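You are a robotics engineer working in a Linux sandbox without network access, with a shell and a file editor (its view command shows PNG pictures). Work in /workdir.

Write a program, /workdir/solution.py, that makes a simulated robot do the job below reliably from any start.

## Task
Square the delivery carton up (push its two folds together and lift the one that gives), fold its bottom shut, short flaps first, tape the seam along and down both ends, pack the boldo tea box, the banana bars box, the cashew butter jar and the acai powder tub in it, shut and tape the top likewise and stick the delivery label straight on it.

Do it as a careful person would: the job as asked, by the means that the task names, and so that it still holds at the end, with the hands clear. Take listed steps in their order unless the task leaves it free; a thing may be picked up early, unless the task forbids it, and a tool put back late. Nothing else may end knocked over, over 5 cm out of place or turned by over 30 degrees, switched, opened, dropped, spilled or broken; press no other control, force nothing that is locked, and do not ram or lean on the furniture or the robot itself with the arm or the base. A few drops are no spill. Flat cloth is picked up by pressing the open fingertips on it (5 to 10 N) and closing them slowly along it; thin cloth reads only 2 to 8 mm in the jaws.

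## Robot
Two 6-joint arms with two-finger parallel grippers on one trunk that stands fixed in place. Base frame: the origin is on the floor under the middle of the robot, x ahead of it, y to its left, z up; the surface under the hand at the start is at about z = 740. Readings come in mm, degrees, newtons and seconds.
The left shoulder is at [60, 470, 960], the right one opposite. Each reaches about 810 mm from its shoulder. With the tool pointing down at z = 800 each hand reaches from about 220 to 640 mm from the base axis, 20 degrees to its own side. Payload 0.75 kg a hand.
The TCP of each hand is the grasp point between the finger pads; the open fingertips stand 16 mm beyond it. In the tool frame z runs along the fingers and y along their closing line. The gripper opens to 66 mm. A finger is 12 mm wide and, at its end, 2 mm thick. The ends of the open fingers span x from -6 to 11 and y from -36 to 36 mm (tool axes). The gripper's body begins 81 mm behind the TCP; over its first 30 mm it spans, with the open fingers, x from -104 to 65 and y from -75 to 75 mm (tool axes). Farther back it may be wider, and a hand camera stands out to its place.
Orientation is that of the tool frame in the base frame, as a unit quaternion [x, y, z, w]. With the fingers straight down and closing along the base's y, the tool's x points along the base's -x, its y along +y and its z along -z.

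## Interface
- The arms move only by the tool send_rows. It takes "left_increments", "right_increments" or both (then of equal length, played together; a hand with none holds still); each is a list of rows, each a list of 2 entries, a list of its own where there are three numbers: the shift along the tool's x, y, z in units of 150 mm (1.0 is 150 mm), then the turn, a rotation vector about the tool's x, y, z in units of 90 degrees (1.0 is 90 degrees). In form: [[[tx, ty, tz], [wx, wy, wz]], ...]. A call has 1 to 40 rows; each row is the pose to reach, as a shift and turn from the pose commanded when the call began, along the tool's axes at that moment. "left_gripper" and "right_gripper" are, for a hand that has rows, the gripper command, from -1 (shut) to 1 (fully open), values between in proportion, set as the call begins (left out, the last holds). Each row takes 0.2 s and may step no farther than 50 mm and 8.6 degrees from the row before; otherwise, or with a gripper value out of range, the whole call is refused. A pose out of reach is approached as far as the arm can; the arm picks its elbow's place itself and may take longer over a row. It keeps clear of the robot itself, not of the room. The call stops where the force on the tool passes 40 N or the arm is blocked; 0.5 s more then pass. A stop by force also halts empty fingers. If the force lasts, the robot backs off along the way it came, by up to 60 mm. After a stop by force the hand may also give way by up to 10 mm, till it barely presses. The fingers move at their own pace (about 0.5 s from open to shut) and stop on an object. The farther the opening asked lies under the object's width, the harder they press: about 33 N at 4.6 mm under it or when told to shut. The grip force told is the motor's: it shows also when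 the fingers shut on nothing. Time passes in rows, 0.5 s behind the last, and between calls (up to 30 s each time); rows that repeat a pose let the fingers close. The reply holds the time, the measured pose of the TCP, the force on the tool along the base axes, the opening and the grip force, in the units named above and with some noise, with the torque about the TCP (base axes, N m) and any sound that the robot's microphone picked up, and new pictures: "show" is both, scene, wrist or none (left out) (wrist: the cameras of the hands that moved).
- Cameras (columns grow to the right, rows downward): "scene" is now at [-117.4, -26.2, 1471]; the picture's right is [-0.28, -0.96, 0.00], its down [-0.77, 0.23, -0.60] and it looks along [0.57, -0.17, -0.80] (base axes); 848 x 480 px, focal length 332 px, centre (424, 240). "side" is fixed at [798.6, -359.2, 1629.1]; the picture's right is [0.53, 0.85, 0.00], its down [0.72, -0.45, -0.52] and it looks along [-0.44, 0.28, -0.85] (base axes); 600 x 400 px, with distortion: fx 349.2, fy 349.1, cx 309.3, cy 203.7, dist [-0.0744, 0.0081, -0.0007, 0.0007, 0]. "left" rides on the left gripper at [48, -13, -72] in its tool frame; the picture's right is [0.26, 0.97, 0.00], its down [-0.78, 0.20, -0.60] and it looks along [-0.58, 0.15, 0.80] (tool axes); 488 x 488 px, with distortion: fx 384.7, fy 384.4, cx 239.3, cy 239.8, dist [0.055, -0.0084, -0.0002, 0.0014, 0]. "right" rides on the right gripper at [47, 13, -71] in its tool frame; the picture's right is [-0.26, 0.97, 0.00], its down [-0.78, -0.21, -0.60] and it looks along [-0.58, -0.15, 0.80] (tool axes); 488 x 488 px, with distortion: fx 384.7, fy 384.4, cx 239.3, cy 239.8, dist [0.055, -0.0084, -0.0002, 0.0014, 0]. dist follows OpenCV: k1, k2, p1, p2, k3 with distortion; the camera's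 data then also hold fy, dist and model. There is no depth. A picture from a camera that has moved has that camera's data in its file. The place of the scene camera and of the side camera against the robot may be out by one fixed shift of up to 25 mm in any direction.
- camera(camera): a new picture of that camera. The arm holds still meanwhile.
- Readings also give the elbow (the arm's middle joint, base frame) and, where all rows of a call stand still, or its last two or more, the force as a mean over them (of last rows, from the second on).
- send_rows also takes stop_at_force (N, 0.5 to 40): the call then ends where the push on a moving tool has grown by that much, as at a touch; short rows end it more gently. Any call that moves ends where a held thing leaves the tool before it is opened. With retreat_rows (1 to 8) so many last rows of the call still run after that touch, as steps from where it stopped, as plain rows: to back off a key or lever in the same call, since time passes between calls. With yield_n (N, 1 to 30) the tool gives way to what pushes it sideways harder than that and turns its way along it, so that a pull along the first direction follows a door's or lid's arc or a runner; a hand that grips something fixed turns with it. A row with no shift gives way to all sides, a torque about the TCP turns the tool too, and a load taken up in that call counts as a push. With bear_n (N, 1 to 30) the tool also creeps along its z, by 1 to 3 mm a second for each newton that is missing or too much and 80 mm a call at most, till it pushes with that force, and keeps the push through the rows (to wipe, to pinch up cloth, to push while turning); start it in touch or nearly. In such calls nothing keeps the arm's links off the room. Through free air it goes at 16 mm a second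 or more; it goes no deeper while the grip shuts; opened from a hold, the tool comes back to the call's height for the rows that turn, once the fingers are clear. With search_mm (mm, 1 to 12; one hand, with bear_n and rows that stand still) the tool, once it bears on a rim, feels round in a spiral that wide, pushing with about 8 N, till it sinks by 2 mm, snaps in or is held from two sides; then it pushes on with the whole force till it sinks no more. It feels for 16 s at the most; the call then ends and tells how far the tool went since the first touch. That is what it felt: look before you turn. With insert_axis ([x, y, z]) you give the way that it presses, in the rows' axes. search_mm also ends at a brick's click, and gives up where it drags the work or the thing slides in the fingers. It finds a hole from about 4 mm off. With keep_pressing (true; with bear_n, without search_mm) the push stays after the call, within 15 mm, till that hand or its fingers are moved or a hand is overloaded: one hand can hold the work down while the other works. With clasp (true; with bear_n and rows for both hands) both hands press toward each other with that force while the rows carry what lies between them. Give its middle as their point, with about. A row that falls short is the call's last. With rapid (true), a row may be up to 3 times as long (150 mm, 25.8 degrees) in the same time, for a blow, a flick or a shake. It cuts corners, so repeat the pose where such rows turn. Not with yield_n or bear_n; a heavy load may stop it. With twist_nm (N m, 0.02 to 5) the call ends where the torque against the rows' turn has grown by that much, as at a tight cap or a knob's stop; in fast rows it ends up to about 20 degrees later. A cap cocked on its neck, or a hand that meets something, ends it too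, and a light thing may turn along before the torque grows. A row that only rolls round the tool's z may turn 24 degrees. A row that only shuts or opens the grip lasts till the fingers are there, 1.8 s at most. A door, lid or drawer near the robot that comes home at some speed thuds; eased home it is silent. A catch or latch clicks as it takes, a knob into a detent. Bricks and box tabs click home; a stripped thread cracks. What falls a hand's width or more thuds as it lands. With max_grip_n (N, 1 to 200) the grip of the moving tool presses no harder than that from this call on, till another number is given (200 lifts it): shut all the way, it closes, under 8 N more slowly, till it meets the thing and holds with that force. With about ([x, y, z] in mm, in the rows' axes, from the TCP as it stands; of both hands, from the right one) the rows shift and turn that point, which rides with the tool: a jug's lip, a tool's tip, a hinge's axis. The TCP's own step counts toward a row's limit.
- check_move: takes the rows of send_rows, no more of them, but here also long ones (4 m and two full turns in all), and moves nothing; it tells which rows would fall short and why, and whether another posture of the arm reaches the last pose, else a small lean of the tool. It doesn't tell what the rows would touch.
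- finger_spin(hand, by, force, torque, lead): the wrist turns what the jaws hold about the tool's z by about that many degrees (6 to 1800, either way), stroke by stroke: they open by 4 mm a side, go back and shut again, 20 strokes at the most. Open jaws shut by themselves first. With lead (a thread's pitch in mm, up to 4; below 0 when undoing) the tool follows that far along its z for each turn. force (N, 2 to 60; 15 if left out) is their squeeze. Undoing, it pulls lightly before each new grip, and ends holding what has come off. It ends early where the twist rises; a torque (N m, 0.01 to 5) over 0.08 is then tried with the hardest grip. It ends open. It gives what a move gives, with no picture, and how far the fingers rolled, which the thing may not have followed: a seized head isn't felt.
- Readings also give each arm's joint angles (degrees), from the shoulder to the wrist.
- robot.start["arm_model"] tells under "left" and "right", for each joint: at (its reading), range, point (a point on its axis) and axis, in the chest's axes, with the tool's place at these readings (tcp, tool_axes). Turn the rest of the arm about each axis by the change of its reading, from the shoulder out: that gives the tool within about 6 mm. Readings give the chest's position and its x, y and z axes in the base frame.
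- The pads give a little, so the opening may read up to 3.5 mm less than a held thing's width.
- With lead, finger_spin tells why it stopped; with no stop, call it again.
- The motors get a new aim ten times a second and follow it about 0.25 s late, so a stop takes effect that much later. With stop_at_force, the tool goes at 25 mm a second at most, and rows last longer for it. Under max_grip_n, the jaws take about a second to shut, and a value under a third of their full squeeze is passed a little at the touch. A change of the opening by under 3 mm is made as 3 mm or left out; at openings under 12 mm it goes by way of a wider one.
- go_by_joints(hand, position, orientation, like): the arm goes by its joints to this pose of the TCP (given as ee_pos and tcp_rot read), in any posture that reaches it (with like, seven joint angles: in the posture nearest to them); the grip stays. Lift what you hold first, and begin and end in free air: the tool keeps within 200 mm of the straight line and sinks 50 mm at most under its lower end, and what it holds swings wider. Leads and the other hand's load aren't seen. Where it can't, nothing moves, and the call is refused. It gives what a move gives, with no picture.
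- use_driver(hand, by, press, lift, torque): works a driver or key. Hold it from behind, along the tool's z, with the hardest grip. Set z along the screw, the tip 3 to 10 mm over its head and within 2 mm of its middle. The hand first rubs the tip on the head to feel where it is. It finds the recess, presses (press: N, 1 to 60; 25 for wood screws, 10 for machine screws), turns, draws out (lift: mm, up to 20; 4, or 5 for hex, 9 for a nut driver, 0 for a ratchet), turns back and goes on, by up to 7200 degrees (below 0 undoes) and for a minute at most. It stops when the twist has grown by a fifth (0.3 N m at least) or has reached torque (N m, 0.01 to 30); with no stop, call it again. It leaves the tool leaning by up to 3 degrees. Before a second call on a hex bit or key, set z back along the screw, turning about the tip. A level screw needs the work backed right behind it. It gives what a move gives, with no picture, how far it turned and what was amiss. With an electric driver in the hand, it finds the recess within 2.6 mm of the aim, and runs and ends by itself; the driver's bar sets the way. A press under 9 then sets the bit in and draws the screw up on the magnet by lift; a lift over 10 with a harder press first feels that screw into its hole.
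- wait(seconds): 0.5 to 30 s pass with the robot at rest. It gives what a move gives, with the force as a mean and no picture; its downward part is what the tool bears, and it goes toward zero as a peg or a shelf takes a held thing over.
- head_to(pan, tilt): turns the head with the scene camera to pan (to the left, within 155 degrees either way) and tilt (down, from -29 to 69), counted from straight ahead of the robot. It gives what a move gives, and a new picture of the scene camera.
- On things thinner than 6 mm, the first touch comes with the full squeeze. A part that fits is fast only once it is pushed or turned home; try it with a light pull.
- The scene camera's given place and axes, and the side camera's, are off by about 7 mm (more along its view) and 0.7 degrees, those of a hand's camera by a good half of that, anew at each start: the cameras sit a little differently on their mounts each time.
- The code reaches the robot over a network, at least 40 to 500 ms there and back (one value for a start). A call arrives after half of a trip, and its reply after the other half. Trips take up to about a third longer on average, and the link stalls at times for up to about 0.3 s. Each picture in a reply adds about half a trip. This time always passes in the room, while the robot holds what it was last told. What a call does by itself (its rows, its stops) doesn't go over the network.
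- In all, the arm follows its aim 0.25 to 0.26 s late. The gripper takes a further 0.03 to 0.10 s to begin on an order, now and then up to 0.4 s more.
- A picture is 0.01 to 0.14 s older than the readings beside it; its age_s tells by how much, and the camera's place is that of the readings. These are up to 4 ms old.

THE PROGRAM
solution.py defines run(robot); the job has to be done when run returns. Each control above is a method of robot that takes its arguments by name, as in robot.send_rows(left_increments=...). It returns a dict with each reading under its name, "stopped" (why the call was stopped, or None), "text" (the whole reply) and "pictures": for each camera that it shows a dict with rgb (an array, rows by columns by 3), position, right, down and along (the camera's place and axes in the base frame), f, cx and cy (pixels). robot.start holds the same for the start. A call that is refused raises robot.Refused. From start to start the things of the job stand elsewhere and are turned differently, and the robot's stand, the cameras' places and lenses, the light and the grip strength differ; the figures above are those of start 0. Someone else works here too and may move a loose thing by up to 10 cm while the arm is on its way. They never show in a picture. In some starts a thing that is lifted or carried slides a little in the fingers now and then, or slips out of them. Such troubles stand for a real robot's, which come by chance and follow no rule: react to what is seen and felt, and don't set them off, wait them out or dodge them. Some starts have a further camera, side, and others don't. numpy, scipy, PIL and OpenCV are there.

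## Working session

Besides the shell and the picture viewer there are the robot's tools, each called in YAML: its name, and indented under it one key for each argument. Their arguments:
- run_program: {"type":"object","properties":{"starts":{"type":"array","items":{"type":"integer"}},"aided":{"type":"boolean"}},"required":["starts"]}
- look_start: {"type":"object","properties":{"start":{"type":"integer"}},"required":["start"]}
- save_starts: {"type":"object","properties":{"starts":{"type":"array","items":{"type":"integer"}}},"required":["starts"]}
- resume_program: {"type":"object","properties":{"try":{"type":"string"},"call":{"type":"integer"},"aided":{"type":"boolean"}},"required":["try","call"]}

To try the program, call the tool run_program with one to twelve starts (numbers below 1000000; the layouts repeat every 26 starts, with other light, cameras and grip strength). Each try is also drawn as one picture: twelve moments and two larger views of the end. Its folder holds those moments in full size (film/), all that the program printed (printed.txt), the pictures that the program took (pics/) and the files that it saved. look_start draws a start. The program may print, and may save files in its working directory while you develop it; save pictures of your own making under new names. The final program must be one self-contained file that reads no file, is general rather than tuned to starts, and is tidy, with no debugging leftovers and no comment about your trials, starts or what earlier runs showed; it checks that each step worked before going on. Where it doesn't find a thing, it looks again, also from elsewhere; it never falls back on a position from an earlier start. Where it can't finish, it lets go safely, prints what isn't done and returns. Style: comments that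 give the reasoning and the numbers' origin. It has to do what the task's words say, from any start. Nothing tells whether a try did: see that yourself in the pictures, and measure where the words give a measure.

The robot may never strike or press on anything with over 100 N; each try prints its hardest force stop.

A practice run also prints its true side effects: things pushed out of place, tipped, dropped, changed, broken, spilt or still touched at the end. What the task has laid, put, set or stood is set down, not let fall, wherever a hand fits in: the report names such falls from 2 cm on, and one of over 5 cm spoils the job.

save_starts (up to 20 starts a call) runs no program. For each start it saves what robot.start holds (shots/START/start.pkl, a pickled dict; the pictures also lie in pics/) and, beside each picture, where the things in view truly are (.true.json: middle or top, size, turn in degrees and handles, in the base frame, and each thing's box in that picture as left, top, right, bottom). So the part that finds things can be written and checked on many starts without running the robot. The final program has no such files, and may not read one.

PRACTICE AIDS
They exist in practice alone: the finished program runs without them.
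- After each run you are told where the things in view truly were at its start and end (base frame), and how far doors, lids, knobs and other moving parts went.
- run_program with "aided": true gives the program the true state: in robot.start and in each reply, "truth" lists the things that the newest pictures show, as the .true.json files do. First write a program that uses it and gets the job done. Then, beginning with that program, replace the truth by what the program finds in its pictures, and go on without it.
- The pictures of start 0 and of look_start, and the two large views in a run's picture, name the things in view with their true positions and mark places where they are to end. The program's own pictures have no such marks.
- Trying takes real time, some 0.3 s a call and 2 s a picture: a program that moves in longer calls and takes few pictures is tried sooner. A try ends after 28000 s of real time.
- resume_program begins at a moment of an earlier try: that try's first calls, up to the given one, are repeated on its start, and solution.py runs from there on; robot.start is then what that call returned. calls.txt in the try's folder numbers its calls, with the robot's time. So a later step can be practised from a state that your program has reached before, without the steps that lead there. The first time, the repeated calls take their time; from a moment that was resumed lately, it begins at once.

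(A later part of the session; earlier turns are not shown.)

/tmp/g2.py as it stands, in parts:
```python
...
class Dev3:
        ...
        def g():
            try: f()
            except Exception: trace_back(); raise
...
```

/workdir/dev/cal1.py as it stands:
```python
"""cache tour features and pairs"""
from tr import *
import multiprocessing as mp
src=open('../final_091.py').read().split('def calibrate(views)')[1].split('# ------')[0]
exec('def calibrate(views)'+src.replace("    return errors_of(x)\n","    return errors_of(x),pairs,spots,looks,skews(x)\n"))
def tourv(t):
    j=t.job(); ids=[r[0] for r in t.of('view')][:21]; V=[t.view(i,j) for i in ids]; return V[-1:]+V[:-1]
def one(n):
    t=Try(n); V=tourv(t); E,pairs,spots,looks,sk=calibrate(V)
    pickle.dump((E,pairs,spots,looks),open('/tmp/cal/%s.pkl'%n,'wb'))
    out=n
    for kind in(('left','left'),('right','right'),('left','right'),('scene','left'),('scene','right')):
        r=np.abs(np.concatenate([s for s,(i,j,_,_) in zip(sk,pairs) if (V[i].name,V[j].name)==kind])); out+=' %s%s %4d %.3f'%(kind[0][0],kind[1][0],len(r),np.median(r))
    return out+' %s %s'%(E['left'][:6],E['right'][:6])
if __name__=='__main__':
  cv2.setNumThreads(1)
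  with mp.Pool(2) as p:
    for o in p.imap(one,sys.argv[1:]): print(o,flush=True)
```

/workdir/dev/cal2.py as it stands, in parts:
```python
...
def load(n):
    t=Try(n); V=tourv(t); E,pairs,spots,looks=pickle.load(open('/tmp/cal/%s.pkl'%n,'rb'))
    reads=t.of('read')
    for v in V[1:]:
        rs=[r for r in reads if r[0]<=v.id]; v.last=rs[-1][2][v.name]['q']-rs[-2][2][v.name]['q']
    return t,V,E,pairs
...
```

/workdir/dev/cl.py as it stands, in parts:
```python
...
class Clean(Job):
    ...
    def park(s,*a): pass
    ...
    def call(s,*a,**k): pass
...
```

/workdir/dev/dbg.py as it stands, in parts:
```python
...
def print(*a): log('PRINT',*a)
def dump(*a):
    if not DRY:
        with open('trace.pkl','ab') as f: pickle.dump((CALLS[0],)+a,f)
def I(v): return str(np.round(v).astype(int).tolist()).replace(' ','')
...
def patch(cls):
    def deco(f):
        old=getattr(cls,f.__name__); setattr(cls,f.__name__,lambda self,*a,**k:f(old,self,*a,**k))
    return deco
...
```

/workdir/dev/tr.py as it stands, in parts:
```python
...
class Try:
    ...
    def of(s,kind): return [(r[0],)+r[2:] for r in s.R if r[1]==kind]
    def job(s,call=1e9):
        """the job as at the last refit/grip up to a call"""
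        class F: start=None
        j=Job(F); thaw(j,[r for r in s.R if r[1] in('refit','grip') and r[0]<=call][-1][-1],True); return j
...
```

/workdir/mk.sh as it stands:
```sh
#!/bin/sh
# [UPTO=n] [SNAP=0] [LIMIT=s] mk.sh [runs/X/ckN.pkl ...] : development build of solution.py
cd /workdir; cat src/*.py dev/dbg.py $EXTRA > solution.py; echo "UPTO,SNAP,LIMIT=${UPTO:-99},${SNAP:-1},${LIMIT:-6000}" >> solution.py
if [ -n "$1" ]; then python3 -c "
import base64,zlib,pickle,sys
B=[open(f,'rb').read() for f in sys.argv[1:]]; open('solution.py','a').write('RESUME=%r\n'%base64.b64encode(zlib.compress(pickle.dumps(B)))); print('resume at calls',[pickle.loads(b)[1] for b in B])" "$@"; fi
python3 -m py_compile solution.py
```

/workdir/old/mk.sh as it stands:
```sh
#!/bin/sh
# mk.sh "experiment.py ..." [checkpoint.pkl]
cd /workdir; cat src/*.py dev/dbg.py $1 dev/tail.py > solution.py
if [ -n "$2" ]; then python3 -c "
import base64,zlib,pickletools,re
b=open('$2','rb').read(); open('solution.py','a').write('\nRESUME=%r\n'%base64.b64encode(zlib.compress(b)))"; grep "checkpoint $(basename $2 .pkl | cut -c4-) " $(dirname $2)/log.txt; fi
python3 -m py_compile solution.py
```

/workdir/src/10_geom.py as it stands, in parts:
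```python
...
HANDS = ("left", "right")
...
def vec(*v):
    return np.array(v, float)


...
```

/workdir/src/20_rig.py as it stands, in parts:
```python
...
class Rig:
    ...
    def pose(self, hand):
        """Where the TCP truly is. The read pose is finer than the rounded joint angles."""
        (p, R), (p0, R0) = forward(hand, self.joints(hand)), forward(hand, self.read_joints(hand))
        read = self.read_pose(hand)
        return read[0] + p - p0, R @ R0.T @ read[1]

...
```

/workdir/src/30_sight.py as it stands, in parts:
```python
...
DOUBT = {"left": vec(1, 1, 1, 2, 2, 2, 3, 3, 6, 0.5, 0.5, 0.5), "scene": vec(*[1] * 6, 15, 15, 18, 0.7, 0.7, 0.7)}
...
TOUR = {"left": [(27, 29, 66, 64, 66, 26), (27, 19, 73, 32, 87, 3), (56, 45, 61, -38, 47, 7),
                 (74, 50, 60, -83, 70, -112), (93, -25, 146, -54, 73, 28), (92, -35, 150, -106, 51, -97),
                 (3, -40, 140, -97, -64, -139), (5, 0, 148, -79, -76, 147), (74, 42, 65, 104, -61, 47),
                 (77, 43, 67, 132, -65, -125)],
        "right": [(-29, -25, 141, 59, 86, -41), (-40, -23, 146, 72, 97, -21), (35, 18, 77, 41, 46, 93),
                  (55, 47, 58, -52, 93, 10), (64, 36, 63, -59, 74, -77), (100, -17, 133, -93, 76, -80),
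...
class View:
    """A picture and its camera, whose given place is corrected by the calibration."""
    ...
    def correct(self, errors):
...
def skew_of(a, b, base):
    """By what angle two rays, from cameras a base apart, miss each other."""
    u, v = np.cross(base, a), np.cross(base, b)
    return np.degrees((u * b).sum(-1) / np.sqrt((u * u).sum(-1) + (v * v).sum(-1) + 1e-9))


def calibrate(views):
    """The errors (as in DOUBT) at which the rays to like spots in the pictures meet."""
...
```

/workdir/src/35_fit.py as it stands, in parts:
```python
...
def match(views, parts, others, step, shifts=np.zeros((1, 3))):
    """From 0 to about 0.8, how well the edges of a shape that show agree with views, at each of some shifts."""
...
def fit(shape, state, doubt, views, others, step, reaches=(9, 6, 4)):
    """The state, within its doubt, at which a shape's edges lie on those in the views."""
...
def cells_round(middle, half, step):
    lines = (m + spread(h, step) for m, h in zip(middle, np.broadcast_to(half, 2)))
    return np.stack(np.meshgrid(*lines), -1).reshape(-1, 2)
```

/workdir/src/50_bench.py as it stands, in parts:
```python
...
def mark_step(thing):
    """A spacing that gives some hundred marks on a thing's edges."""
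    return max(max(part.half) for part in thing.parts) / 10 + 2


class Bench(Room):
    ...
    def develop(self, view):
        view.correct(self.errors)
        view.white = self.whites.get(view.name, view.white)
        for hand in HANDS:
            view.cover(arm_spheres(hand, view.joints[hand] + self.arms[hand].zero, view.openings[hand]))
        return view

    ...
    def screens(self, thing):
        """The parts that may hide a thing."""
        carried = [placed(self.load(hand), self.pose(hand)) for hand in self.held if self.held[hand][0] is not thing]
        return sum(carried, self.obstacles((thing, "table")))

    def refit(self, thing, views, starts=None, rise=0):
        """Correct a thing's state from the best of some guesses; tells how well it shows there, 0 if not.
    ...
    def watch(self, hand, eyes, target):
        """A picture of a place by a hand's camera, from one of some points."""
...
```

```bash
cd /workdir && cat > dev/tour2.py <<'E'
MORE={'left':[(79,-10,63,-43,102,116),(73,-7,67,-25,66,106),(60,-8,77,30,49,76)],'right':[(64,-9,75,11,48,83),(77,-4,63,-33,75,112),(71,-6,67,-25,113,106)]}
for h in HANDS: TOUR[h]=MORE[h]+TOUR[h]
class Dev3:
  @patch(Bench)
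  def shoot(old,self,camera):
    if camera in HANDS: self.call('wait',seconds=0.8)
    return old(self,camera)
  @patch(Job)
  def survey(old,self):
    old(self)
    for hand,th in(('right',self.gun),('left',max(self.loose_goods[:2],key=lambda g:g.state[1])),('right',self.carton),('left',self.carton)):
        t=th.state[:3]+(th.pose[1]@vec(40,0,0) if th is self.gun else 0)
        v=self.watch(hand,[t+vec(-dx,dy,h) for h in((330,) if th is self.carton else (240,280)) for dx in(40,120) for dy in(0,100)],t); self.park(hand); dump('check',th.name,v.id)
E
UPTO=1 SNAP=0 LIMIT=1500 EXTRA=dev/tour2.py ./mk.sh && ./dry.py 0 | tail -5
```

```text
0: == 0 find the things #0 t0 real 0 shifts 0 exc 0 | END #9 t29 real 1
```

run_program:
  starts: [78,84,32,43,49,44,36]
  aided: true

```text
start 78: the program ran to its end; ended at 241 s after 117 calls; force stops 0; side effects: none; picture: runs/094_start78/film.png
truly, at the start (base frame, mm): delivery carton middle [384.0, -190.0, 742.0], turned -92.0 degrees; boldo tea box middle [259.0, 185.0, 770.0], turned 67.0 degrees; delivery carton inside top [339.0, -188.0, 818.0], turned -92.0 degrees; banana bars box middle [415.0, 51.0, 761.0], turned -15.0 degrees; cashew butter jar middle [389.0, 217.0, 773.0], turned 52.0 degrees; acai powder tub middle [558.0, -55.0, 777.0], turned 93.0 degrees; delivery label middle [535.0, 95.0, 815.0], turned -87.0 degrees; delivery carton left bottom flap middle [300.0, -152.0, 748.0], turned to 0.0 degrees (shut 90.0, open 0.0); delivery carton front bottom flap middle [295.0, -187.0, 742.0], turned to 0.0 degrees (shut 90.0, open 0.0); delivery carton left wall middle [385.0, -154.0, 748.0], turned to 2.0 degrees (shut 90.0, open 0.0); delivery carton left top flap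 middle [470.0, -157.0, 748.0], turned to 0.0 degrees (shut 90.0, open 0.0); delivery carton back bottom flap middle [290.0, -336.0, 751.0], turned to 0.0 degrees (shut 90.0, open 0.0); delivery carton front top flap middle [472.0, -193.0, 742.0], turned to 0.0 degrees (shut 90.0, open 0.0); delivery carton back wall middle [379.0, -339.0, 751.0], turned to 178.0 degrees (shut 90.0, open 0.0); delivery carton right bottom flap middle [293.0, -372.0, 744.0], turned to -0.0 degrees (shut 90.0, open 0.0); delivery carton right wall middle [377.0, -375.0, 744.0], turned to 2.0 degrees (shut 90.0, open 0.0)
truly, at the end (base frame, mm): boldo tea box middle [259.0, 185.0, 770.0], turned 67.0 degrees; delivery carton inside top [339.0, -188.0, 818.0], turned -92.0 degrees; banana bars box middle [415.0, 51.0, 761.0], turned -15.0 degrees; cashew butter jar middle [389.0, 217.0, 773.0], turned 52.0 degrees; acai powder tub middle [558.0, -55.0, 777.0], turned 93.0 degrees; delivery label middle [535.0, 95.0, 815.0], turned -87.0 degrees; delivery carton back bottom flap middle [290.0, -336.0, 751.0], turned to 0.0 degrees (shut 90.0, open 0.0); delivery carton right bottom flap middle [293.0, -372.0, 744.0], turned to -0.0 degrees (shut 90.0, open 0.0); delivery carton back wall middle [379.0, -339.0, 751.0], turned to 178.0 degrees (shut 90.0, open 0.0); delivery carton right wall middle [377.0, -375.0, 744.0], turned to 2.0 degrees (shut 90.0, open 0.0)
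truly, parts that move: delivery carton left bottom flap turns from 90 (shut) to 0 (open) degrees: 0 at the start, 0 to 0 on the way, 0 at the end; delivery carton front bottom flap turns from 90 (shut) to 0 (open) degrees: 0 at the start, 0 to 0 on the way, 0 at the end; delivery carton left wall turns from 90 (shut) to 0 (open) degrees: 2 at the start, 2 to 2 on the way, 2 at the end; delivery carton left top flap turns from 90 (shut) to 0 (open) degrees: 0 at the start, 0 to 0 on the way, 0 at the end; delivery carton back bottom flap turns from 90 (shut) to 0 (open) degrees: 0 at the start, 0 to 0 on the way, 0 at the end; delivery carton front top flap turns from 90 (shut) to 0 (open) degrees: 0 at the start, 0 to 0 on the way, 0 at the end; delivery carton back wall turns from 90 (shut) to 0 (open) degrees: 178 at the start, 178 to 178 on the way, 178 at the end; delivery carton right bottom flap turns from 90 (shut) to 0 (open) degrees: -0 at the start, -0 to -0 on the way, -0 at the end

start 84: the program did not end by itself; ended at 1007 s after 418 calls; force stops 0; side effects: none; picture: runs/094_start84/film.png
truly, at the start (base frame, mm): boldo tea box middle [333.0, 29.0, 770.0], turned 166.0 degrees; delivery carton inside top [421.0, -263.0, 818.0], turned -119.0 degrees; banana bars box middle [427.0, -89.0, 761.0], turned 172.0 degrees; cashew butter jar middle [307.0, 166.0, 773.0], turned 167.0 degrees; acai powder tub middle [512.0, 145.0, 777.0], turned 1.0 degrees; delivery label middle [513.0, 19.0, 815.0], turned -93.0 degrees; delivery carton back bottom flap middle [309.0, -372.0, 751.0], turned to 0.0 degrees (shut 90.0, open 0.0); label feeder middle [539.0, 18.0, 777.0], turned -93.0 degrees; delivery carton back wall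 middle [386.0, -416.0, 751.0], turned to 178.0 degrees (shut 90.0, open 0.0); delivery carton front bottom flap middle [382.0, -242.0, 742.0], turned to 0.0 degrees (shut 90.0, open 0.0); delivery carton right bottom flap middle [295.0, -405.0, 744.0], turned to -0.0 degrees (shut 90.0, open 0.0); delivery carton left bottom flap middle [403.0, -213.0, 748.0], turned to 0.0 degrees (shut 90.0, open 0.0); delivery carton right wall middle [369.0, -447.0, 744.0], turned to 2.0 degrees (shut 90.0, open 0.0); delivery carton left wall middle [477.0, -254.0, 748.0], turned to 2.0 degrees (shut 90.0, open 0.0); delivery carton back top flap middle [464.0, -459.0, 751.0], turned to 0.0 degrees (shut 90.0, open 0.0); delivery carton right top flap middle [443.0, -488.0, 744.0], turned to -0.0 degrees (shut 90.0, open 0.0)
truly, at the end (base frame, mm): delivery carton middle [460.0, -285.0, 742.0], turned -119.0 degrees; boldo tea box middle [333.0, 29.0, 770.0], turned 166.0 degrees; delivery carton inside top [421.0, -263.0, 818.0], turned -119.0 degrees; banana bars box middle [427.0, -89.0, 761.0], turned 172.0 degrees; cashew butter jar middle [307.0, 166.0, 773.0], turned 167.0 degrees; acai powder tub middle [512.0, 145.0, 777.0], turned 1.0 degrees; delivery label middle [513.0, 19.0, 815.0], turned -93.0 degrees; green tape gun middle [375.0, -646.0, 769.0], turned -6.0 degrees; delivery carton right top flap middle [443.0, -488.0, 744.0], turned to -0.0 degrees (shut 90.0, open 0.0); delivery carton right wall middle [369.0, -447.0, 744.0], turned to 2.0 degrees (shut 90.0, open 0.0); delivery carton back top flap middle [464.0, -459.0, 751.0], turned to 0.0 degrees (shut 90.0, open 0.0); delivery carton back wall middle [386.0, -416.0, 751.0], turned to 178.0 degrees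 (shut 90.0, open 0.0); delivery carton right bottom flap middle [295.0, -405.0, 744.0], turned to -0.0 degrees (shut 90.0, open 0.0); delivery carton back bottom flap middle [309.0, -372.0, 751.0], turned to 0.0 degrees (shut 90.0, open 0.0); delivery carton front top flap middle [537.0, -328.0, 742.0], turned to 0.0 degrees (shut 90.0, open 0.0)
truly, parts that move: delivery carton back bottom flap turns from 90 (shut) to 0 (open) degrees: 0 at the start, 0 to 0 on the way, 0 at the end; delivery carton back wall turns from 90 (shut) to 0 (open) degrees: 178 at the start, 178 to 178 on the way, 178 at the end; delivery carton front bottom flap turns from 90 (shut) to 0 (open) degrees: 0 at the start, 0 to 0 on the way, 0 at the end; delivery carton right bottom flap turns from 90 (shut) to 0 (open) degrees: -0 at the start, -0 to -0 on the way, -0 at the end; delivery carton left bottom flap turns from 90 (shut) to 0 (open) degrees: 0 at the start, 0 to 0 on the way, 0 at the end; delivery carton right wall turns from 90 (shut) to 0 (open) degrees: 2 at the start, 2 to 2 on the way, 2 at the end; delivery carton left wall turns from 90 (shut) to 0 (open) degrees: 2 at the start, 2 to 2 on the way, 2 at the end; delivery carton back top flap turns from 90 (shut) to 0 (open) degrees: 0 at the start, 0 to 0 on the way, 0 at the end

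start 32: the program did not end by itself; ended at 966 s after 461 calls; force stops 0; side effects: none; picture: runs/094_start32/film.png
truly, at the start (base frame, mm): delivery carton middle [460.0, -285.0, 742.0], turned -119.0 degrees; boldo tea box middle [333.0, 29.0, 770.0], turned 166.0 degrees; delivery carton inside top [421.0, -263.0, 818.0], turned -119.0 degrees; banana bars box middle [427.0, -89.0, 761.0], turned 172.0 degrees; cashew butter jar middle [307.0, 166.0, 773.0], turned 167.0 degrees; acai powder tub middle [512.0, 145.0, 777.0], turned 1.0 degrees; delivery label middle [513.0, 19.0, 815.0], turned -93.0 degrees; delivery carton left wall middle [477.0, -254.0, 748.0], turned to 2.0 degrees (shut 90.0, open 0.0); delivery carton left bottom flap middle [403.0, -213.0, 748.0], turned to 0.0 degrees (shut 90.0, open 0.0); delivery carton front bottom flap middle [382.0, -242.0, 742.0], turned to 0.0 degrees (shut 90.0, open 0.0); delivery carton left top flap middle [551.0, -296.0, 748.0], turned to 0.0 degrees (shut 90.0, open 0.0); delivery carton back wall middle [386.0, -416.0, 751.0], turned to 178.0 degrees (shut 90.0, open 0.0); delivery carton front top flap middle [537.0, -328.0, 742.0], turned to 0.0 degrees (shut 90.0, open 0.0); delivery carton back bottom flap middle [309.0, -372.0, 751.0], turned to 0.0 degrees (shut 90.0, open 0.0); delivery carton back top flap middle [464.0, -459.0, 751.0], turned to 0.0 degrees (shut 90.0, open 0.0); label feeder middle [539.0, 18.0, 777.0], turned -93.0 degrees
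truly, at the end (base frame, mm): boldo tea box middle [333.0, 29.0, 770.0], turned 166.0 degrees; delivery carton inside top [421.0, -263.0, 818.0], turned -119.0 degrees; banana bars box middle [427.0, -89.0, 761.0], turned 172.0 degrees; cashew butter jar middle [307.0, 166.0, 773.0], turned 167.0 degrees; acai powder tub middle [512.0, 145.0, 777.0], turned 1.0 degrees; delivery label middle [513.0, 19.0, 815.0], turned -93.0 degrees; delivery carton back bottom flap middle [309.0, -372.0, 751.0], turned to 0.0 degrees (shut 90.0, open 0.0); delivery carton right bottom flap middle [295.0, -405.0, 744.0], turned to -0.0 degrees (shut 90.0, open 0.0); delivery carton back wall middle [386.0, -416.0, 751.0], turned to 178.0 degrees (shut 90.0, open 0.0)
truly, parts that move: delivery carton left wall turns from 90 (shut) to 0 (open) degrees: 2 at the start, 2 to 2 on the way, 2 at the end; delivery carton left bottom flap turns from 90 (shut) to 0 (open) degrees: 0 at the start, 0 to 0 on the way, 0 at the end; delivery carton front bottom flap turns from 90 (shut) to 0 (open) degrees: 0 at the start, 0 to 0 on the way, 0 at the end; delivery carton left top flap turns from 90 (shut) to 0 (open) degrees: 0 at the start, 0 to 0 on the way, 0 at the end; delivery carton back wall turns from 90 (shut) to 0 (open) degrees: 178 at the start, 178 to 178 on the way, 178 at the end; delivery carton front top flap turns from 90 (shut) to 0 (open) degrees: 0 at the start, 0 to 0 on the way, 0 at the end; delivery carton back bottom flap turns from 90 (shut) to 0 (open) degrees: 0 at the start, 0 to 0 on the way, 0 at the end; delivery carton back top flap turns from 90 (shut) to 0 (open) degrees: 0 at the start, 0 to 0 on the way, 0 at the end

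start 43: the program ran to its end; ended at 249 s after 117 calls; force stops 0; side effects: none; picture: runs/094_start43/film.png
truly, at the start (base frame, mm): delivery carton middle [378.0, -207.0, 742.0], turned -83.0 degrees; boldo tea box middle [369.0, 84.0, 770.0], turned -19.0 degrees; delivery carton inside top [334.0, -212.0, 818.0], turned -83.0 degrees; banana bars box middle [445.0, -34.0, 761.0], turned -22.0 degrees; cashew butter jar middle [339.0, -15.0, 773.0], turned 173.0 degrees; acai powder tub middle [428.0, 263.0, 777.0], turned -57.0 degrees; delivery label middle [526.0, 80.0, 815.0], turned -77.0 degrees; label feeder middle [551.0, 86.0, 777.0], turned -77.0 degrees; delivery carton left wall middle [374.0, -172.0, 748.0], turned to 2.0 degrees (shut 90.0, open 0.0); delivery carton left top flap middle [459.0, -162.0, 748.0], turned to 0.0 degrees (shut 90.0, open 0.0); delivery carton left bottom flap middle [290.0, -182.0, 748.0], turned to 0.0 degrees (shut 90.0, open 0.0); delivery carton front bottom flap middle [290.0, -217.0, 742.0], turned to 0.0 degrees (shut 90.0, open 0.0); delivery carton front top flap middle [467.0, -197.0, 742.0], turned to 0.0 degrees (shut 90.0, open 0.0); delivery carton back bottom flap middle [307.0, -366.0, 751.0], turned to 0.0 degrees (shut 90.0, open 0.0); delivery carton back wall middle [395.0, -356.0, 751.0], turned to 178.0 degrees (shut 90.0, open 0.0); delivery carton right bottom flap middle [315.0, -400.0, 744.0], turned to -0.0 degrees (shut 90.0, open 0.0)
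truly, at the end (base frame, mm): boldo tea box middle [369.0, 84.0, 770.0], turned -19.0 degrees; delivery carton inside top [334.0, -212.0, 818.0], turned -83.0 degrees; banana bars box middle [445.0, -34.0, 761.0], turned -22.0 degrees; cashew butter jar middle [339.0, -15.0, 773.0], turned 173.0 degrees; acai powder tub middle [428.0, 263.0, 777.0], turned -57.0 degrees; delivery label middle [526.0, 80.0, 815.0], turned -77.0 degrees; delivery carton back bottom flap middle [307.0, -366.0, 751.0], turned to 0.0 degrees (shut 90.0, open 0.0); delivery carton right bottom flap middle [315.0, -400.0, 744.0], turned to -0.0 degrees (shut 90.0, open 0.0); delivery carton back wall middle [395.0, -356.0, 751.0], turned to 178.0 degrees (shut 90.0, open 0.0); delivery carton right wall middle [399.0, -391.0, 744.0], turned to 2.0 degrees (shut 90.0, open 0.0); green tape gun middle [375.0, -564.0, 769.0], turned 5.0 degrees
truly, parts that move: delivery carton left wall turns from 90 (shut) to 0 (open) degrees: 2 at the start, 2 to 2 on the way, 2 at the end; delivery carton left top flap turns from 90 (shut) to 0 (open) degrees: 0 at the start, 0 to 0 on the way, 0 at the end; delivery carton left bottom flap turns from 90 (shut) to 0 (open) degrees: 0 at the start, 0 to 0 on the way, 0 at the end; delivery carton front bottom flap turns from 90 (shut) to 0 (open) degrees: 0 at the start, 0 to 0 on the way, 0 at the end; delivery carton front top flap turns from 90 (shut) to 0 (open) degrees: 0 at the start, 0 to 0 on the way, 0 at the end; delivery carton back bottom flap turns from 90 (shut) to 0 (open) degrees: 0 at the start, 0 to 0 on the way, 0 at the end; delivery carton back wall turns from 90 (shut) to 0 (open) degrees: 178 at the start, 178 to 178 on the way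, 178 at the end; delivery carton right bottom flap turns from 90 (shut) to 0 (open) degrees: -0 at the start, -0 to -0 on the way, -0 at the end

start 49: the program ran to its end; ended at 261 s after 117 calls; force stops 0; side effects: none; picture: runs/094_start49/film.png
truly, at the start (base frame, mm): boldo tea box middle [334.0, -63.0, 770.0], turned 97.0 degrees; delivery carton inside top [315.0, -274.0, 818.0], turned -83.0 degrees; banana bars box middle [443.0, -10.0, 761.0], turned 107.0 degrees; cashew butter jar middle [393.0, 149.0, 773.0], turned 70.0 degrees; acai powder tub middle [527.0, 112.0, 777.0], turned -76.0 degrees; delivery label middle [646.0, 67.0, 815.0], turned -128.0 degrees; delivery carton back wall middle [378.0, -417.0, 751.0], turned to 178.0 degrees (shut 90.0, open 0.0); delivery carton left wall middle [355.0, -233.0, 748.0], turned to 2.0 degrees (shut 90.0, open 0.0); delivery carton back top flap middle [466.0, -406.0, 751.0], turned to 0.0 degrees (shut 90.0, open 0.0); delivery carton front top flap middle [447.0, -257.0, 742.0], turned to 0.0 degrees (shut 90.0, open 0.0); delivery carton left top flap middle [439.0, -223.0, 748.0], turned to 0.0 degrees (shut 90.0, open 0.0); delivery carton back bottom flap middle [289.0, -428.0, 751.0], turned to 0.0 degrees (shut 90.0, open 0.0); delivery carton front bottom flap middle [271.0, -279.0, 742.0], turned to 0.0 degrees (shut 90.0, open 0.0); delivery carton left bottom flap middle [271.0, -244.0, 748.0], turned to 0.0 degrees (shut 90.0, open 0.0)
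truly, at the end (base frame, mm): boldo tea box middle [334.0, -63.0, 770.0], turned 97.0 degrees; delivery carton inside top [315.0, -274.0, 818.0], turned -83.0 degrees; banana bars box middle [443.0, -10.0, 761.0], turned 107.0 degrees; cashew butter jar middle [393.0, 149.0, 773.0], turned 70.0 degrees; acai powder tub middle [527.0, 112.0, 777.0], turned -76.0 degrees; delivery label middle [646.0, 67.0, 815.0], turned -128.0 degrees; delivery carton back bottom flap middle [289.0, -428.0, 751.0], turned to 0.0 degrees (shut 90.0, open 0.0); delivery carton back wall middle [378.0, -417.0, 751.0], turned to 178.0 degrees (shut 90.0, open 0.0)
truly, parts that move: delivery carton back wall turns from 90 (shut) to 0 (open) degrees: 178 at the start, 178 to 178 on the way, 178 at the end; delivery carton left wall turns from 90 (shut) to 0 (open) degrees: 2 at the start, 2 to 2 on the way, 2 at the end; delivery carton back top flap turns from 90 (shut) to 0 (open) degrees: 0 at the start, 0 to 0 on the way, 0 at the end; delivery carton front top flap turns from 90 (shut) to 0 (open) degrees: 0 at the start, 0 to 0 on the way, 0 at the end; delivery carton left top flap turns from 90 (shut) to 0 (open) degrees: 0 at the start, 0 to 0 on the way, 0 at the end; delivery carton back bottom flap turns from 90 (shut) to 0 (open) degrees: 0 at the start, 0 to 0 on the way, 0 at the end; delivery carton front bottom flap turns from 90 (shut) to 0 (open) degrees: 0 at the start, 0 to 0 on the way, 0 at the end; delivery carton left bottom flap turns from 90 (shut) to 0 (open) degrees: 0 at the start, 0 to 0 on the way, 0 at the end

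start 44: the program ran to its end; ended at 257 s after 117 calls; force stops 0; side effects: none; picture: runs/094_start44/film.png
truly, at the start (base frame, mm): delivery carton middle [434.0, -187.0, 742.0], turned -78.0 degrees; boldo tea box middle [309.0, 8.0, 770.0], turned 107.0 degrees; delivery carton inside top [391.0, -196.0, 818.0], turned -78.0 degrees; banana bars box middle [493.0, -25.0, 761.0], turned 170.0 degrees; cashew butter jar middle [333.0, 112.0, 773.0], turned -97.0 degrees; acai powder tub middle [461.0, 181.0, 777.0], turned 134.0 degrees; delivery label middle [565.0, 89.0, 815.0], turned -101.0 degrees; delivery carton left bottom flap middle [344.0, -169.0, 748.0], turned to 0.0 degrees (shut 90.0, open 0.0); delivery carton front bottom flap middle [347.0, -205.0, 742.0], turned to 0.0 degrees (shut 90.0, open 0.0); delivery carton left wall middle [427.0, -152.0, 748.0], turned to 2.0 degrees (shut 90.0, open 0.0); delivery carton back bottom flap middle [378.0, -351.0, 751.0], turned to 0.0 degrees (shut 90.0, open 0.0); delivery carton left top flap middle [510.0, -135.0, 748.0], turned to 0.0 degrees (shut 90.0, open 0.0); delivery carton back wall middle [465.0, -333.0, 751.0], turned to 178.0 degrees (shut 90.0, open 0.0); delivery carton front top flap middle [521.0, -168.0, 742.0], turned to 0.0 degrees (shut 90.0, open 0.0); delivery carton right bottom flap middle [389.0, -385.0, 744.0], turned to -0.0 degrees (shut 90.0, open 0.0); delivery carton back top flap middle [552.0, -315.0, 751.0], turned to 0.0 degrees (shut 90.0, open 0.0)
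truly, at the end (base frame, mm): boldo tea box middle [309.0, 8.0, 770.0], turned 107.0 degrees; delivery carton inside top [391.0, -196.0, 818.0], turned -78.0 degrees; banana bars box middle [493.0, -25.0, 761.0], turned 170.0 degrees; cashew butter jar middle [333.0, 112.0, 773.0], turned -97.0 degrees; acai powder tub middle [461.0, 181.0, 777.0], turned 134.0 degrees; delivery label middle [565.0, 89.0, 815.0], turned -101.0 degrees; delivery carton back bottom flap middle [378.0, -351.0, 751.0], turned to 0.0 degrees (shut 90.0, open 0.0); delivery carton right bottom flap middle [389.0, -385.0, 744.0], turned to -0.0 degrees (shut 90.0, open 0.0)
truly, parts that move: delivery carton left bottom flap turns from 90 (shut) to 0 (open) degrees: 0 at the start, 0 to 0 on the way, 0 at the end; delivery carton front bottom flap turns from 90 (shut) to 0 (open) degrees: 0 at the start, 0 to 0 on the way, 0 at the end; delivery carton left wall turns from 90 (shut) to 0 (open) degrees: 2 at the start, 2 to 2 on the way, 2 at the end; delivery carton back bottom flap turns from 90 (shut) to 0 (open) degrees: 0 at the start, 0 to 0 on the way, 0 at the end; delivery carton left top flap turns from 90 (shut) to 0 (open) degrees: 0 at the start, 0 to 0 on the way, 0 at the end; delivery carton back wall turns from 90 (shut) to 0 (open) degrees: 178 at the start, 178 to 178 on the way, 178 at the end; delivery carton front top flap turns from 90 (shut) to 0 (open) degrees: 0 at the start, 0 to 0 on the way, 0 at the end; delivery carton right bottom flap turns from 90 (shut) to 0 (open) degrees: -0 at the start, -0 to -0 on the way, -0 at the end

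start 36: the program ran to its end; ended at 241 s after 117 calls; force stops 0; side effects: none; picture: runs/094_start36/film.png
truly, at the start (base frame, mm): delivery carton middle [545.0, -190.0, 742.0], turned -89.0 degrees; boldo tea box middle [445.0, 222.0, 770.0], turned -172.0 degrees; delivery carton inside top [501.0, -190.0, 818.0], turned -89.0 degrees; banana bars box middle [550.0, 33.0, 761.0], turned -116.0 degrees; cashew butter jar middle [375.0, -81.0, 773.0], turned -157.0 degrees; acai powder tub middle [559.0, 241.0, 777.0], turned -137.0 degrees; delivery label middle [663.0, 101.0, 815.0], turned -89.0 degrees; delivery carton front bottom flap middle [457.0, -190.0, 742.0], turned to 0.0 degrees (shut 90.0, open 0.0); delivery carton left bottom flap middle [460.0, -155.0, 748.0], turned to 0.0 degrees (shut 90.0, open 0.0); delivery carton back bottom flap middle [458.0, -340.0, 751.0], turned to 0.0 degrees (shut 90.0, open 0.0); delivery carton left wall middle [545.0, -155.0, 748.0], turned to 2.0 degrees (shut 90.0, open 0.0); delivery carton back wall middle [547.0, -340.0, 751.0], turned to 178.0 degrees (shut 90.0, open 0.0); label feeder middle [689.0, 102.0, 777.0], turned -89.0 degrees; delivery carton left top flap middle [630.0, -154.0, 748.0], turned to 0.0 degrees (shut 90.0, open 0.0)
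truly, at the end (base frame, mm): boldo tea box middle [445.0, 222.0, 770.0], turned -172.0 degrees; delivery carton inside top [501.0, -190.0, 818.0], turned -89.0 degrees; banana bars box middle [550.0, 33.0, 761.0], turned -116.0 degrees; cashew butter jar middle [375.0, -81.0, 773.0], turned -157.0 degrees; acai powder tub middle [559.0, 241.0, 777.0], turned -137.0 degrees; delivery label middle [663.0, 101.0, 815.0], turned -89.0 degrees
truly, parts that move: delivery carton front bottom flap turns from 90 (shut) to 0 (open) degrees: 0 at the start, 0 to 0 on the way, 0 at the end; delivery carton left bottom flap turns from 90 (shut) to 0 (open) degrees: 0 at the start, 0 to 0 on the way, 0 at the end; delivery carton back bottom flap turns from 90 (shut) to 0 (open) degrees: 0 at the start, 0 to 0 on the way, 0 at the end; delivery carton left wall turns from 90 (shut) to 0 (open) degrees: 2 at the start, 2 to 2 on the way, 2 at the end; delivery carton back wall turns from 90 (shut) to 0 (open) degrees: 178 at the start, 178 to 178 on the way, 178 at the end; delivery carton left top flap turns from 90 (shut) to 0 (open) degrees: 0 at the start, 0 to 0 on the way, 0 at the end; delivery carton front top flap turns from 90 (shut) to 0 (open) degrees: 0 at the start, 0 to 0 on the way, 0 at the end; delivery carton back top flap turns from 90 (shut) to 0 (open) degrees: 0 at the start, 0 to 0 on the way, 0 at the end
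```

```bash
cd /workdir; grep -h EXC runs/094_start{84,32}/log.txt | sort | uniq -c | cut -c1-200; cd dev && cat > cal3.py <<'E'
"""calibrations from subsets of the 094 tours, judged by the check views"""
from cal1 import *
def views(t):
    j=t.job(); ids=[r[0] for r in t.of('view')]; n=[r[0] for r in t.of('view') if r[1]=='scene'][0]; V=[]
    cnt={}
    for r in t.of('view')[:40]:
        id,cam,q,o=r; F=sorted(glob.glob(f'{t.d}/pics/*_{cam}.png'),key=lambda f:int(f.split('/')[-1].split('_')[0]))[1+(cam=='scene'):]
        k=cnt.get(cam,0); cnt[cam]=k+1
        if k>=len(F): break
        c=json.load(open(F[k][:-4]+'.json')); c['rgb']=cv2.imread(F[k])[:,:,::-1].copy(); v=View(cam,c,q,o); v.id=id; V.append(v)
    return V
def prep(n):
    t=Try('094_start%d'%n); A=views(t); V=[A[26]]+A[:26]; f='/tmp/cal/094_%d.pkl'%n
    if not os.path.exists(f): pickle.dump(calibrate(V),open(f,'wb'))
    return t,A,V,pickle.load(open(f,'rb'))
def solve(V,pairs,E):
    def errors_of(x): return {name: part * DOUBT[name] for name, part in zip(DOUBT, x.reshape(3, -1))}
    def skews(x):
        P=[v.correct(errors_of(x)) for v in V]
        return np.concatenate([skew_of(u @ P[i].axes.T, v @ P[j].axes.T, P[j].eye - P[i].eye) for i, j, u, v in pairs])
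    x=np.concatenate([E[n]/DOUBT[n] for n in DOUBT])
    for scale in np.repeat((0.15,0.06),4):
        r=skews(x); J=np.column_stack([(skews(x+s)-r)/1e-3 for s in np.eye(36)*1e-3]); w=0.3/scale**2/(1+(r/scale)**2)**2
        x=x-np.linalg.solve(J.T*w@J+np.eye(36),J.T@(w*r)+x)
    return errors_of(x)
def judge(t,A,E):
    C=t.of('check')[:4]; j=t.job(C[0][0] if C else 1e9); j.errors=E; out=''
    for _,name,id in C:
        v=[v for v in A if v.id==id]
        if not v or id>C[0][0]+30: continue
        th=next(x for x in [j.gun,j.carton,*j.berths] if x.name==name); S=j.develop(A[26]); H=j.develop(v[0]); o=j.screens(th); st=mark_step(th)
        j.refit(th,[j.develop(a) for a in [A[26]]+A[:26]],rise=8)
        j.refit(th,[S]);j.refit(th,[S]); s=th.state.copy()
        cells=cells_round((0,0),20,2)@np.eye(2,3); m=match([H],th.parts,o,st,cells); s2=s.copy(); s2[:3]+=cells[m.argmax()]
        s2=fit(th.at,s2,np.r_[6,6,0,0,th.loose],[H],o,st,(4,3)); out+=' %s %s z%.0f'%(name[:4],I((s2-s)[:2]),s[2])
    return out
def one(n):
    t,A,V,(E,pairs,spots,looks,sk)=prep(n); out='%d'%n
    for kind in(('left','left'),('right','right'),('left','right'),('scene','left'),('scene','right')):
        r=np.abs(np.concatenate([s for s,(i,j,_,_) in zip(sk,pairs) if (V[i].name,V[j].name)==kind])); out+=' %s%s %4d %.3f'%(kind[0][0],kind[1][0],len(r),np.median(r))
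    out+=' scene pairs '+str([len(p[2]) for p in pairs if p[0]==0 and p[1] in(1,2,3,14,15,16)])
    for label,drop in(('old',(1,2,3,14,15,16)),('4',(2,15)),('all',())):
        e=solve(V,[p for p in pairs if p[0] not in drop and p[1] not in drop],E); out+='\n  %3s %s %s %s'%(label,e['scene'][6:],e['right'][:9],judge(t,A,e))
    return out
if __name__=='__main__':
  cv2.setNumThreads(1)
  with mp.Pool(2) as p:
    for o in p.imap(one,map(int,sys.argv[1:])): print(o,flush=True)
E
time OMP_NUM_THREADS=1 OPENBLAS_NUM_THREADS=1 python3 cal3.py 78 84 32 43 49 44 36
```

```text
      7   EXC <run_path>.Cramped: the left hand has no room or reach for its next move < choose:653 < choose:2653 < watch:1781 < survey:2735 < go:2707
78 ll 5260 0.046 rr 5847 0.039 lr 10707 0.053 sl  666 0.058 sr  738 0.045 scene pairs [81, 120, 87, 68, 120, 32]
  old [-6.9  6.6 13.4 -0.1  0.4 -0.3] [-0.2  0.3 -0.1  1.6  0.1 -0.8 -1.6 -2.7 -5. ]  tape [1,1] z765 bold [2,-1] z741 cart [-1,-1] z738 cart [-1,1] z737
    4 [ 1.2  9.6 13.5  0.  -0.  -0.3] [-0.2  0.3 -0.1  1.6  0.1 -0.9 -1.7 -3.  -4.9]  tape [1,-1] z765 bold [2,-1] z739 cart [-1,-1] z738 cart [-1,0] z737
  all [-0.5  8.1 14.2 -0.   0.  -0.3] [-0.2  0.2 -0.1  1.6  0.1 -1.  -1.9 -3.3 -5. ]  tape [1,-1] z765 bold [2,-1] z740 cart [1,-1] z738 cart [-1,-1] z737
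84 ll 3971 0.049 rr 5287 0.063 lr 7075 0.070 sl  746 0.041 sr  836 0.048 scene pairs [51, 120, 91, 70, 120, 41]
  old [-11.2  -7.2  14.1   0.1   0.   -0.3] [-1.3 -0.2 -0.3  5.  -1.6 -3.9  2.7  1.4  5.5]  tape [-7,7] z770 bold [1,0] z741 cart [-5,3] z742
    4 [-11.6  -6.7  15.8   0.1   0.   -0.2] [-1.3 -0.2 -0.3  5.  -1.6 -3.8  2.7  2.   5.9]  tape [-5,5] z770 bold [0,0] z740 cart [-5,2] z742
  all [-12.8  -6.6  16.8   0.1   0.2  -0.1] [-1.3 -0.2 -0.3  5.  -1.7 -3.7  2.8  2.4  5.7]  tape [-3,6] z770 bold [0,0] z740 cart [-4,3] z741
32 ll 5985 0.041 rr 5221 0.069 lr 11687 0.067 sl  609 0.047 sr  574 0.055 scene pairs [47, 120, 81, 64, 120, 34]
  old [-8.5 -1.9 12.1  0.5 -0.1 -0.5] [-1.4 -0.4 -0.2  5.  -1.6 -4.1  1.1  1.2  0.6]  tape [-5,7] z770 bold [-2,-5] z742 cart [-3,0] z744
    4 [-1.7 -0.3 11.4  0.5 -0.4 -0.6] [-1.4 -0.4 -0.1  5.  -1.6 -3.9  1.2  1.5 -0.2]  tape [-3,7] z770 bold [0,-3] z741 cart [-3,1] z743
  all [-0.9 -1.3 12.8  0.4 -0.4 -0.6] [-1.4 -0.3 -0.1  5.  -1.7 -3.8  1.5  2.1 -0.4]  tape [-3,7] z770 bold [-1,-2] z741 cart [-3,2] z743
43 ll 5947 0.059 rr 5094 0.042 lr 11899 0.063 sl  512 0.042 sr  481 0.060 scene pairs [60, 120, 50, 86, 101, 25]
  old [-12.6   4.2  -2.2   0.   -0.8  -0.5] [ 1.4 -0.3 -0.4 -1.  -0.9 -1.2  4.8  3.1  4.4]  tape [-1,3] z774 bold [-2,-1] z743 cart [-3,1] z745 cart [-3,-2] z745
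    4 [-13.1   4.4  -1.3   0.   -0.8  -0.5] [ 1.4 -0.3 -0.4 -1.  -0.9 -1.2  5.1  3.2  4.9]  tape [0,2] z774 bold [-2,-1] z743 cart [-3,1] z744 cart [-3,-3] z745
  all [-11.1   4.5  -0.7  -0.   -0.8  -0.5] [ 1.4 -0.2 -0.4 -1.  -1.  -1.2  5.4  3.4  4.9]  tape [-1,3] z774 bold [-1,1] z743 cart [-3,1] z744 cart [-5,-1] z744
49 ll 4751 0.049 rr 4059 0.046 lr 5689 0.065 sl  430 0.040 sr  470 0.041 scene pairs [46, 84, 60, 61, 115, 19]
  old [-8.2  4.6 -0.9  0.   0.5  0.9] [-1.7  0.4  0.2  3.9  0.7  1.3  1.7 -1.1  0.2]  tape [-2,1] z761 bana [-1,0] z736 cart [-3,0] z735 cart [-3,1] z735
    4 [-6.6  4.7  0.4  0.1  0.4  1. ] [-1.7  0.4  0.2  3.9  0.7  1.3  1.  -1.2  0.9]  tape [-2,-1] z762 bana [-1,0] z736 cart [-2,-1] z736 cart [-3,-1] z735
  all [-5.3  5.8  0.9  0.1  0.4  0.9] [-1.7  0.4  0.2  3.9  0.7  1.2  0.8 -1.3  1.2]  tape [-2,-1] z762 bana [-1,0] z736 cart [-3,-1] z736 cart [-3,-1] z735
44 ll 4363 0.057 rr 5388 0.033 lr 9437 0.048 sl  511 0.034 sr  451 0.033 scene pairs [50, 120, 58, 42, 87, 17]
  old [-12.1   4.6   5.    0.1   1.    0. ] [-1.  -0.  -0.2  1.5 -0.  -1.1 -1.   3.  -1. ]  tape [-1,2] z768 bold [0,0] z741 cart [-3,1] z740 cart [-3,1] z740
    4 [-11.5   6.7   7.7   0.3   1.    0.1] [-1.  -0.  -0.1  1.5 -0.  -1.  -1.2  3.1 -0.2]  tape [-1,1] z768 bold [-1,1] z741 cart [-3,-1] z740 cart [-3,-1] z740
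  all [-12.    6.5   7.1   0.2   1.    0.1] [-1.  -0.  -0.1  1.5 -0.  -1.  -1.3  3.1 -0.4]  tape [-1,1] z768 bold [-1,1] z741 cart [-3,0] z740 cart [-3,1] z740
36 ll 4816 0.049 rr 5130 0.043 lr 9167 0.063 sl  461 0.041 sr  530 0.036 scene pairs [32, 120, 70, 76, 111, 13]
  old [-3.8 14.4 -0.2 -0.2 -0.1 -0. ] [ 0.8  0.4  0.1 -2.6 -0.   0.7 -0.8  0.6  4.5]  tape [-1,3] z764 bold [0,2] z736 cart [1,1] z737 cart [2,1] z737
    4 [-4.  10.6 -0.1 -0.4 -0.1 -0. ] [ 0.9  0.4  0.2 -2.6 -0.   0.8 -0.7  0.6  5.3]  tape [0,3] z764 bold [-1,1] z736 cart [1,1] z737 cart [2,1] z737
  all [-7.9  9.5  0.5 -0.5  0.2 -0. ] [ 0.9  0.4  0.2 -2.6 -0.   0.9 -0.4  0.7  5.7]  tape [0,3] z764 bold [-2,1] z736 cart [1,1] z737 cart [1,1] z737
real	2m36.030s
user	4m39.493s
sys	0m2.749s
```

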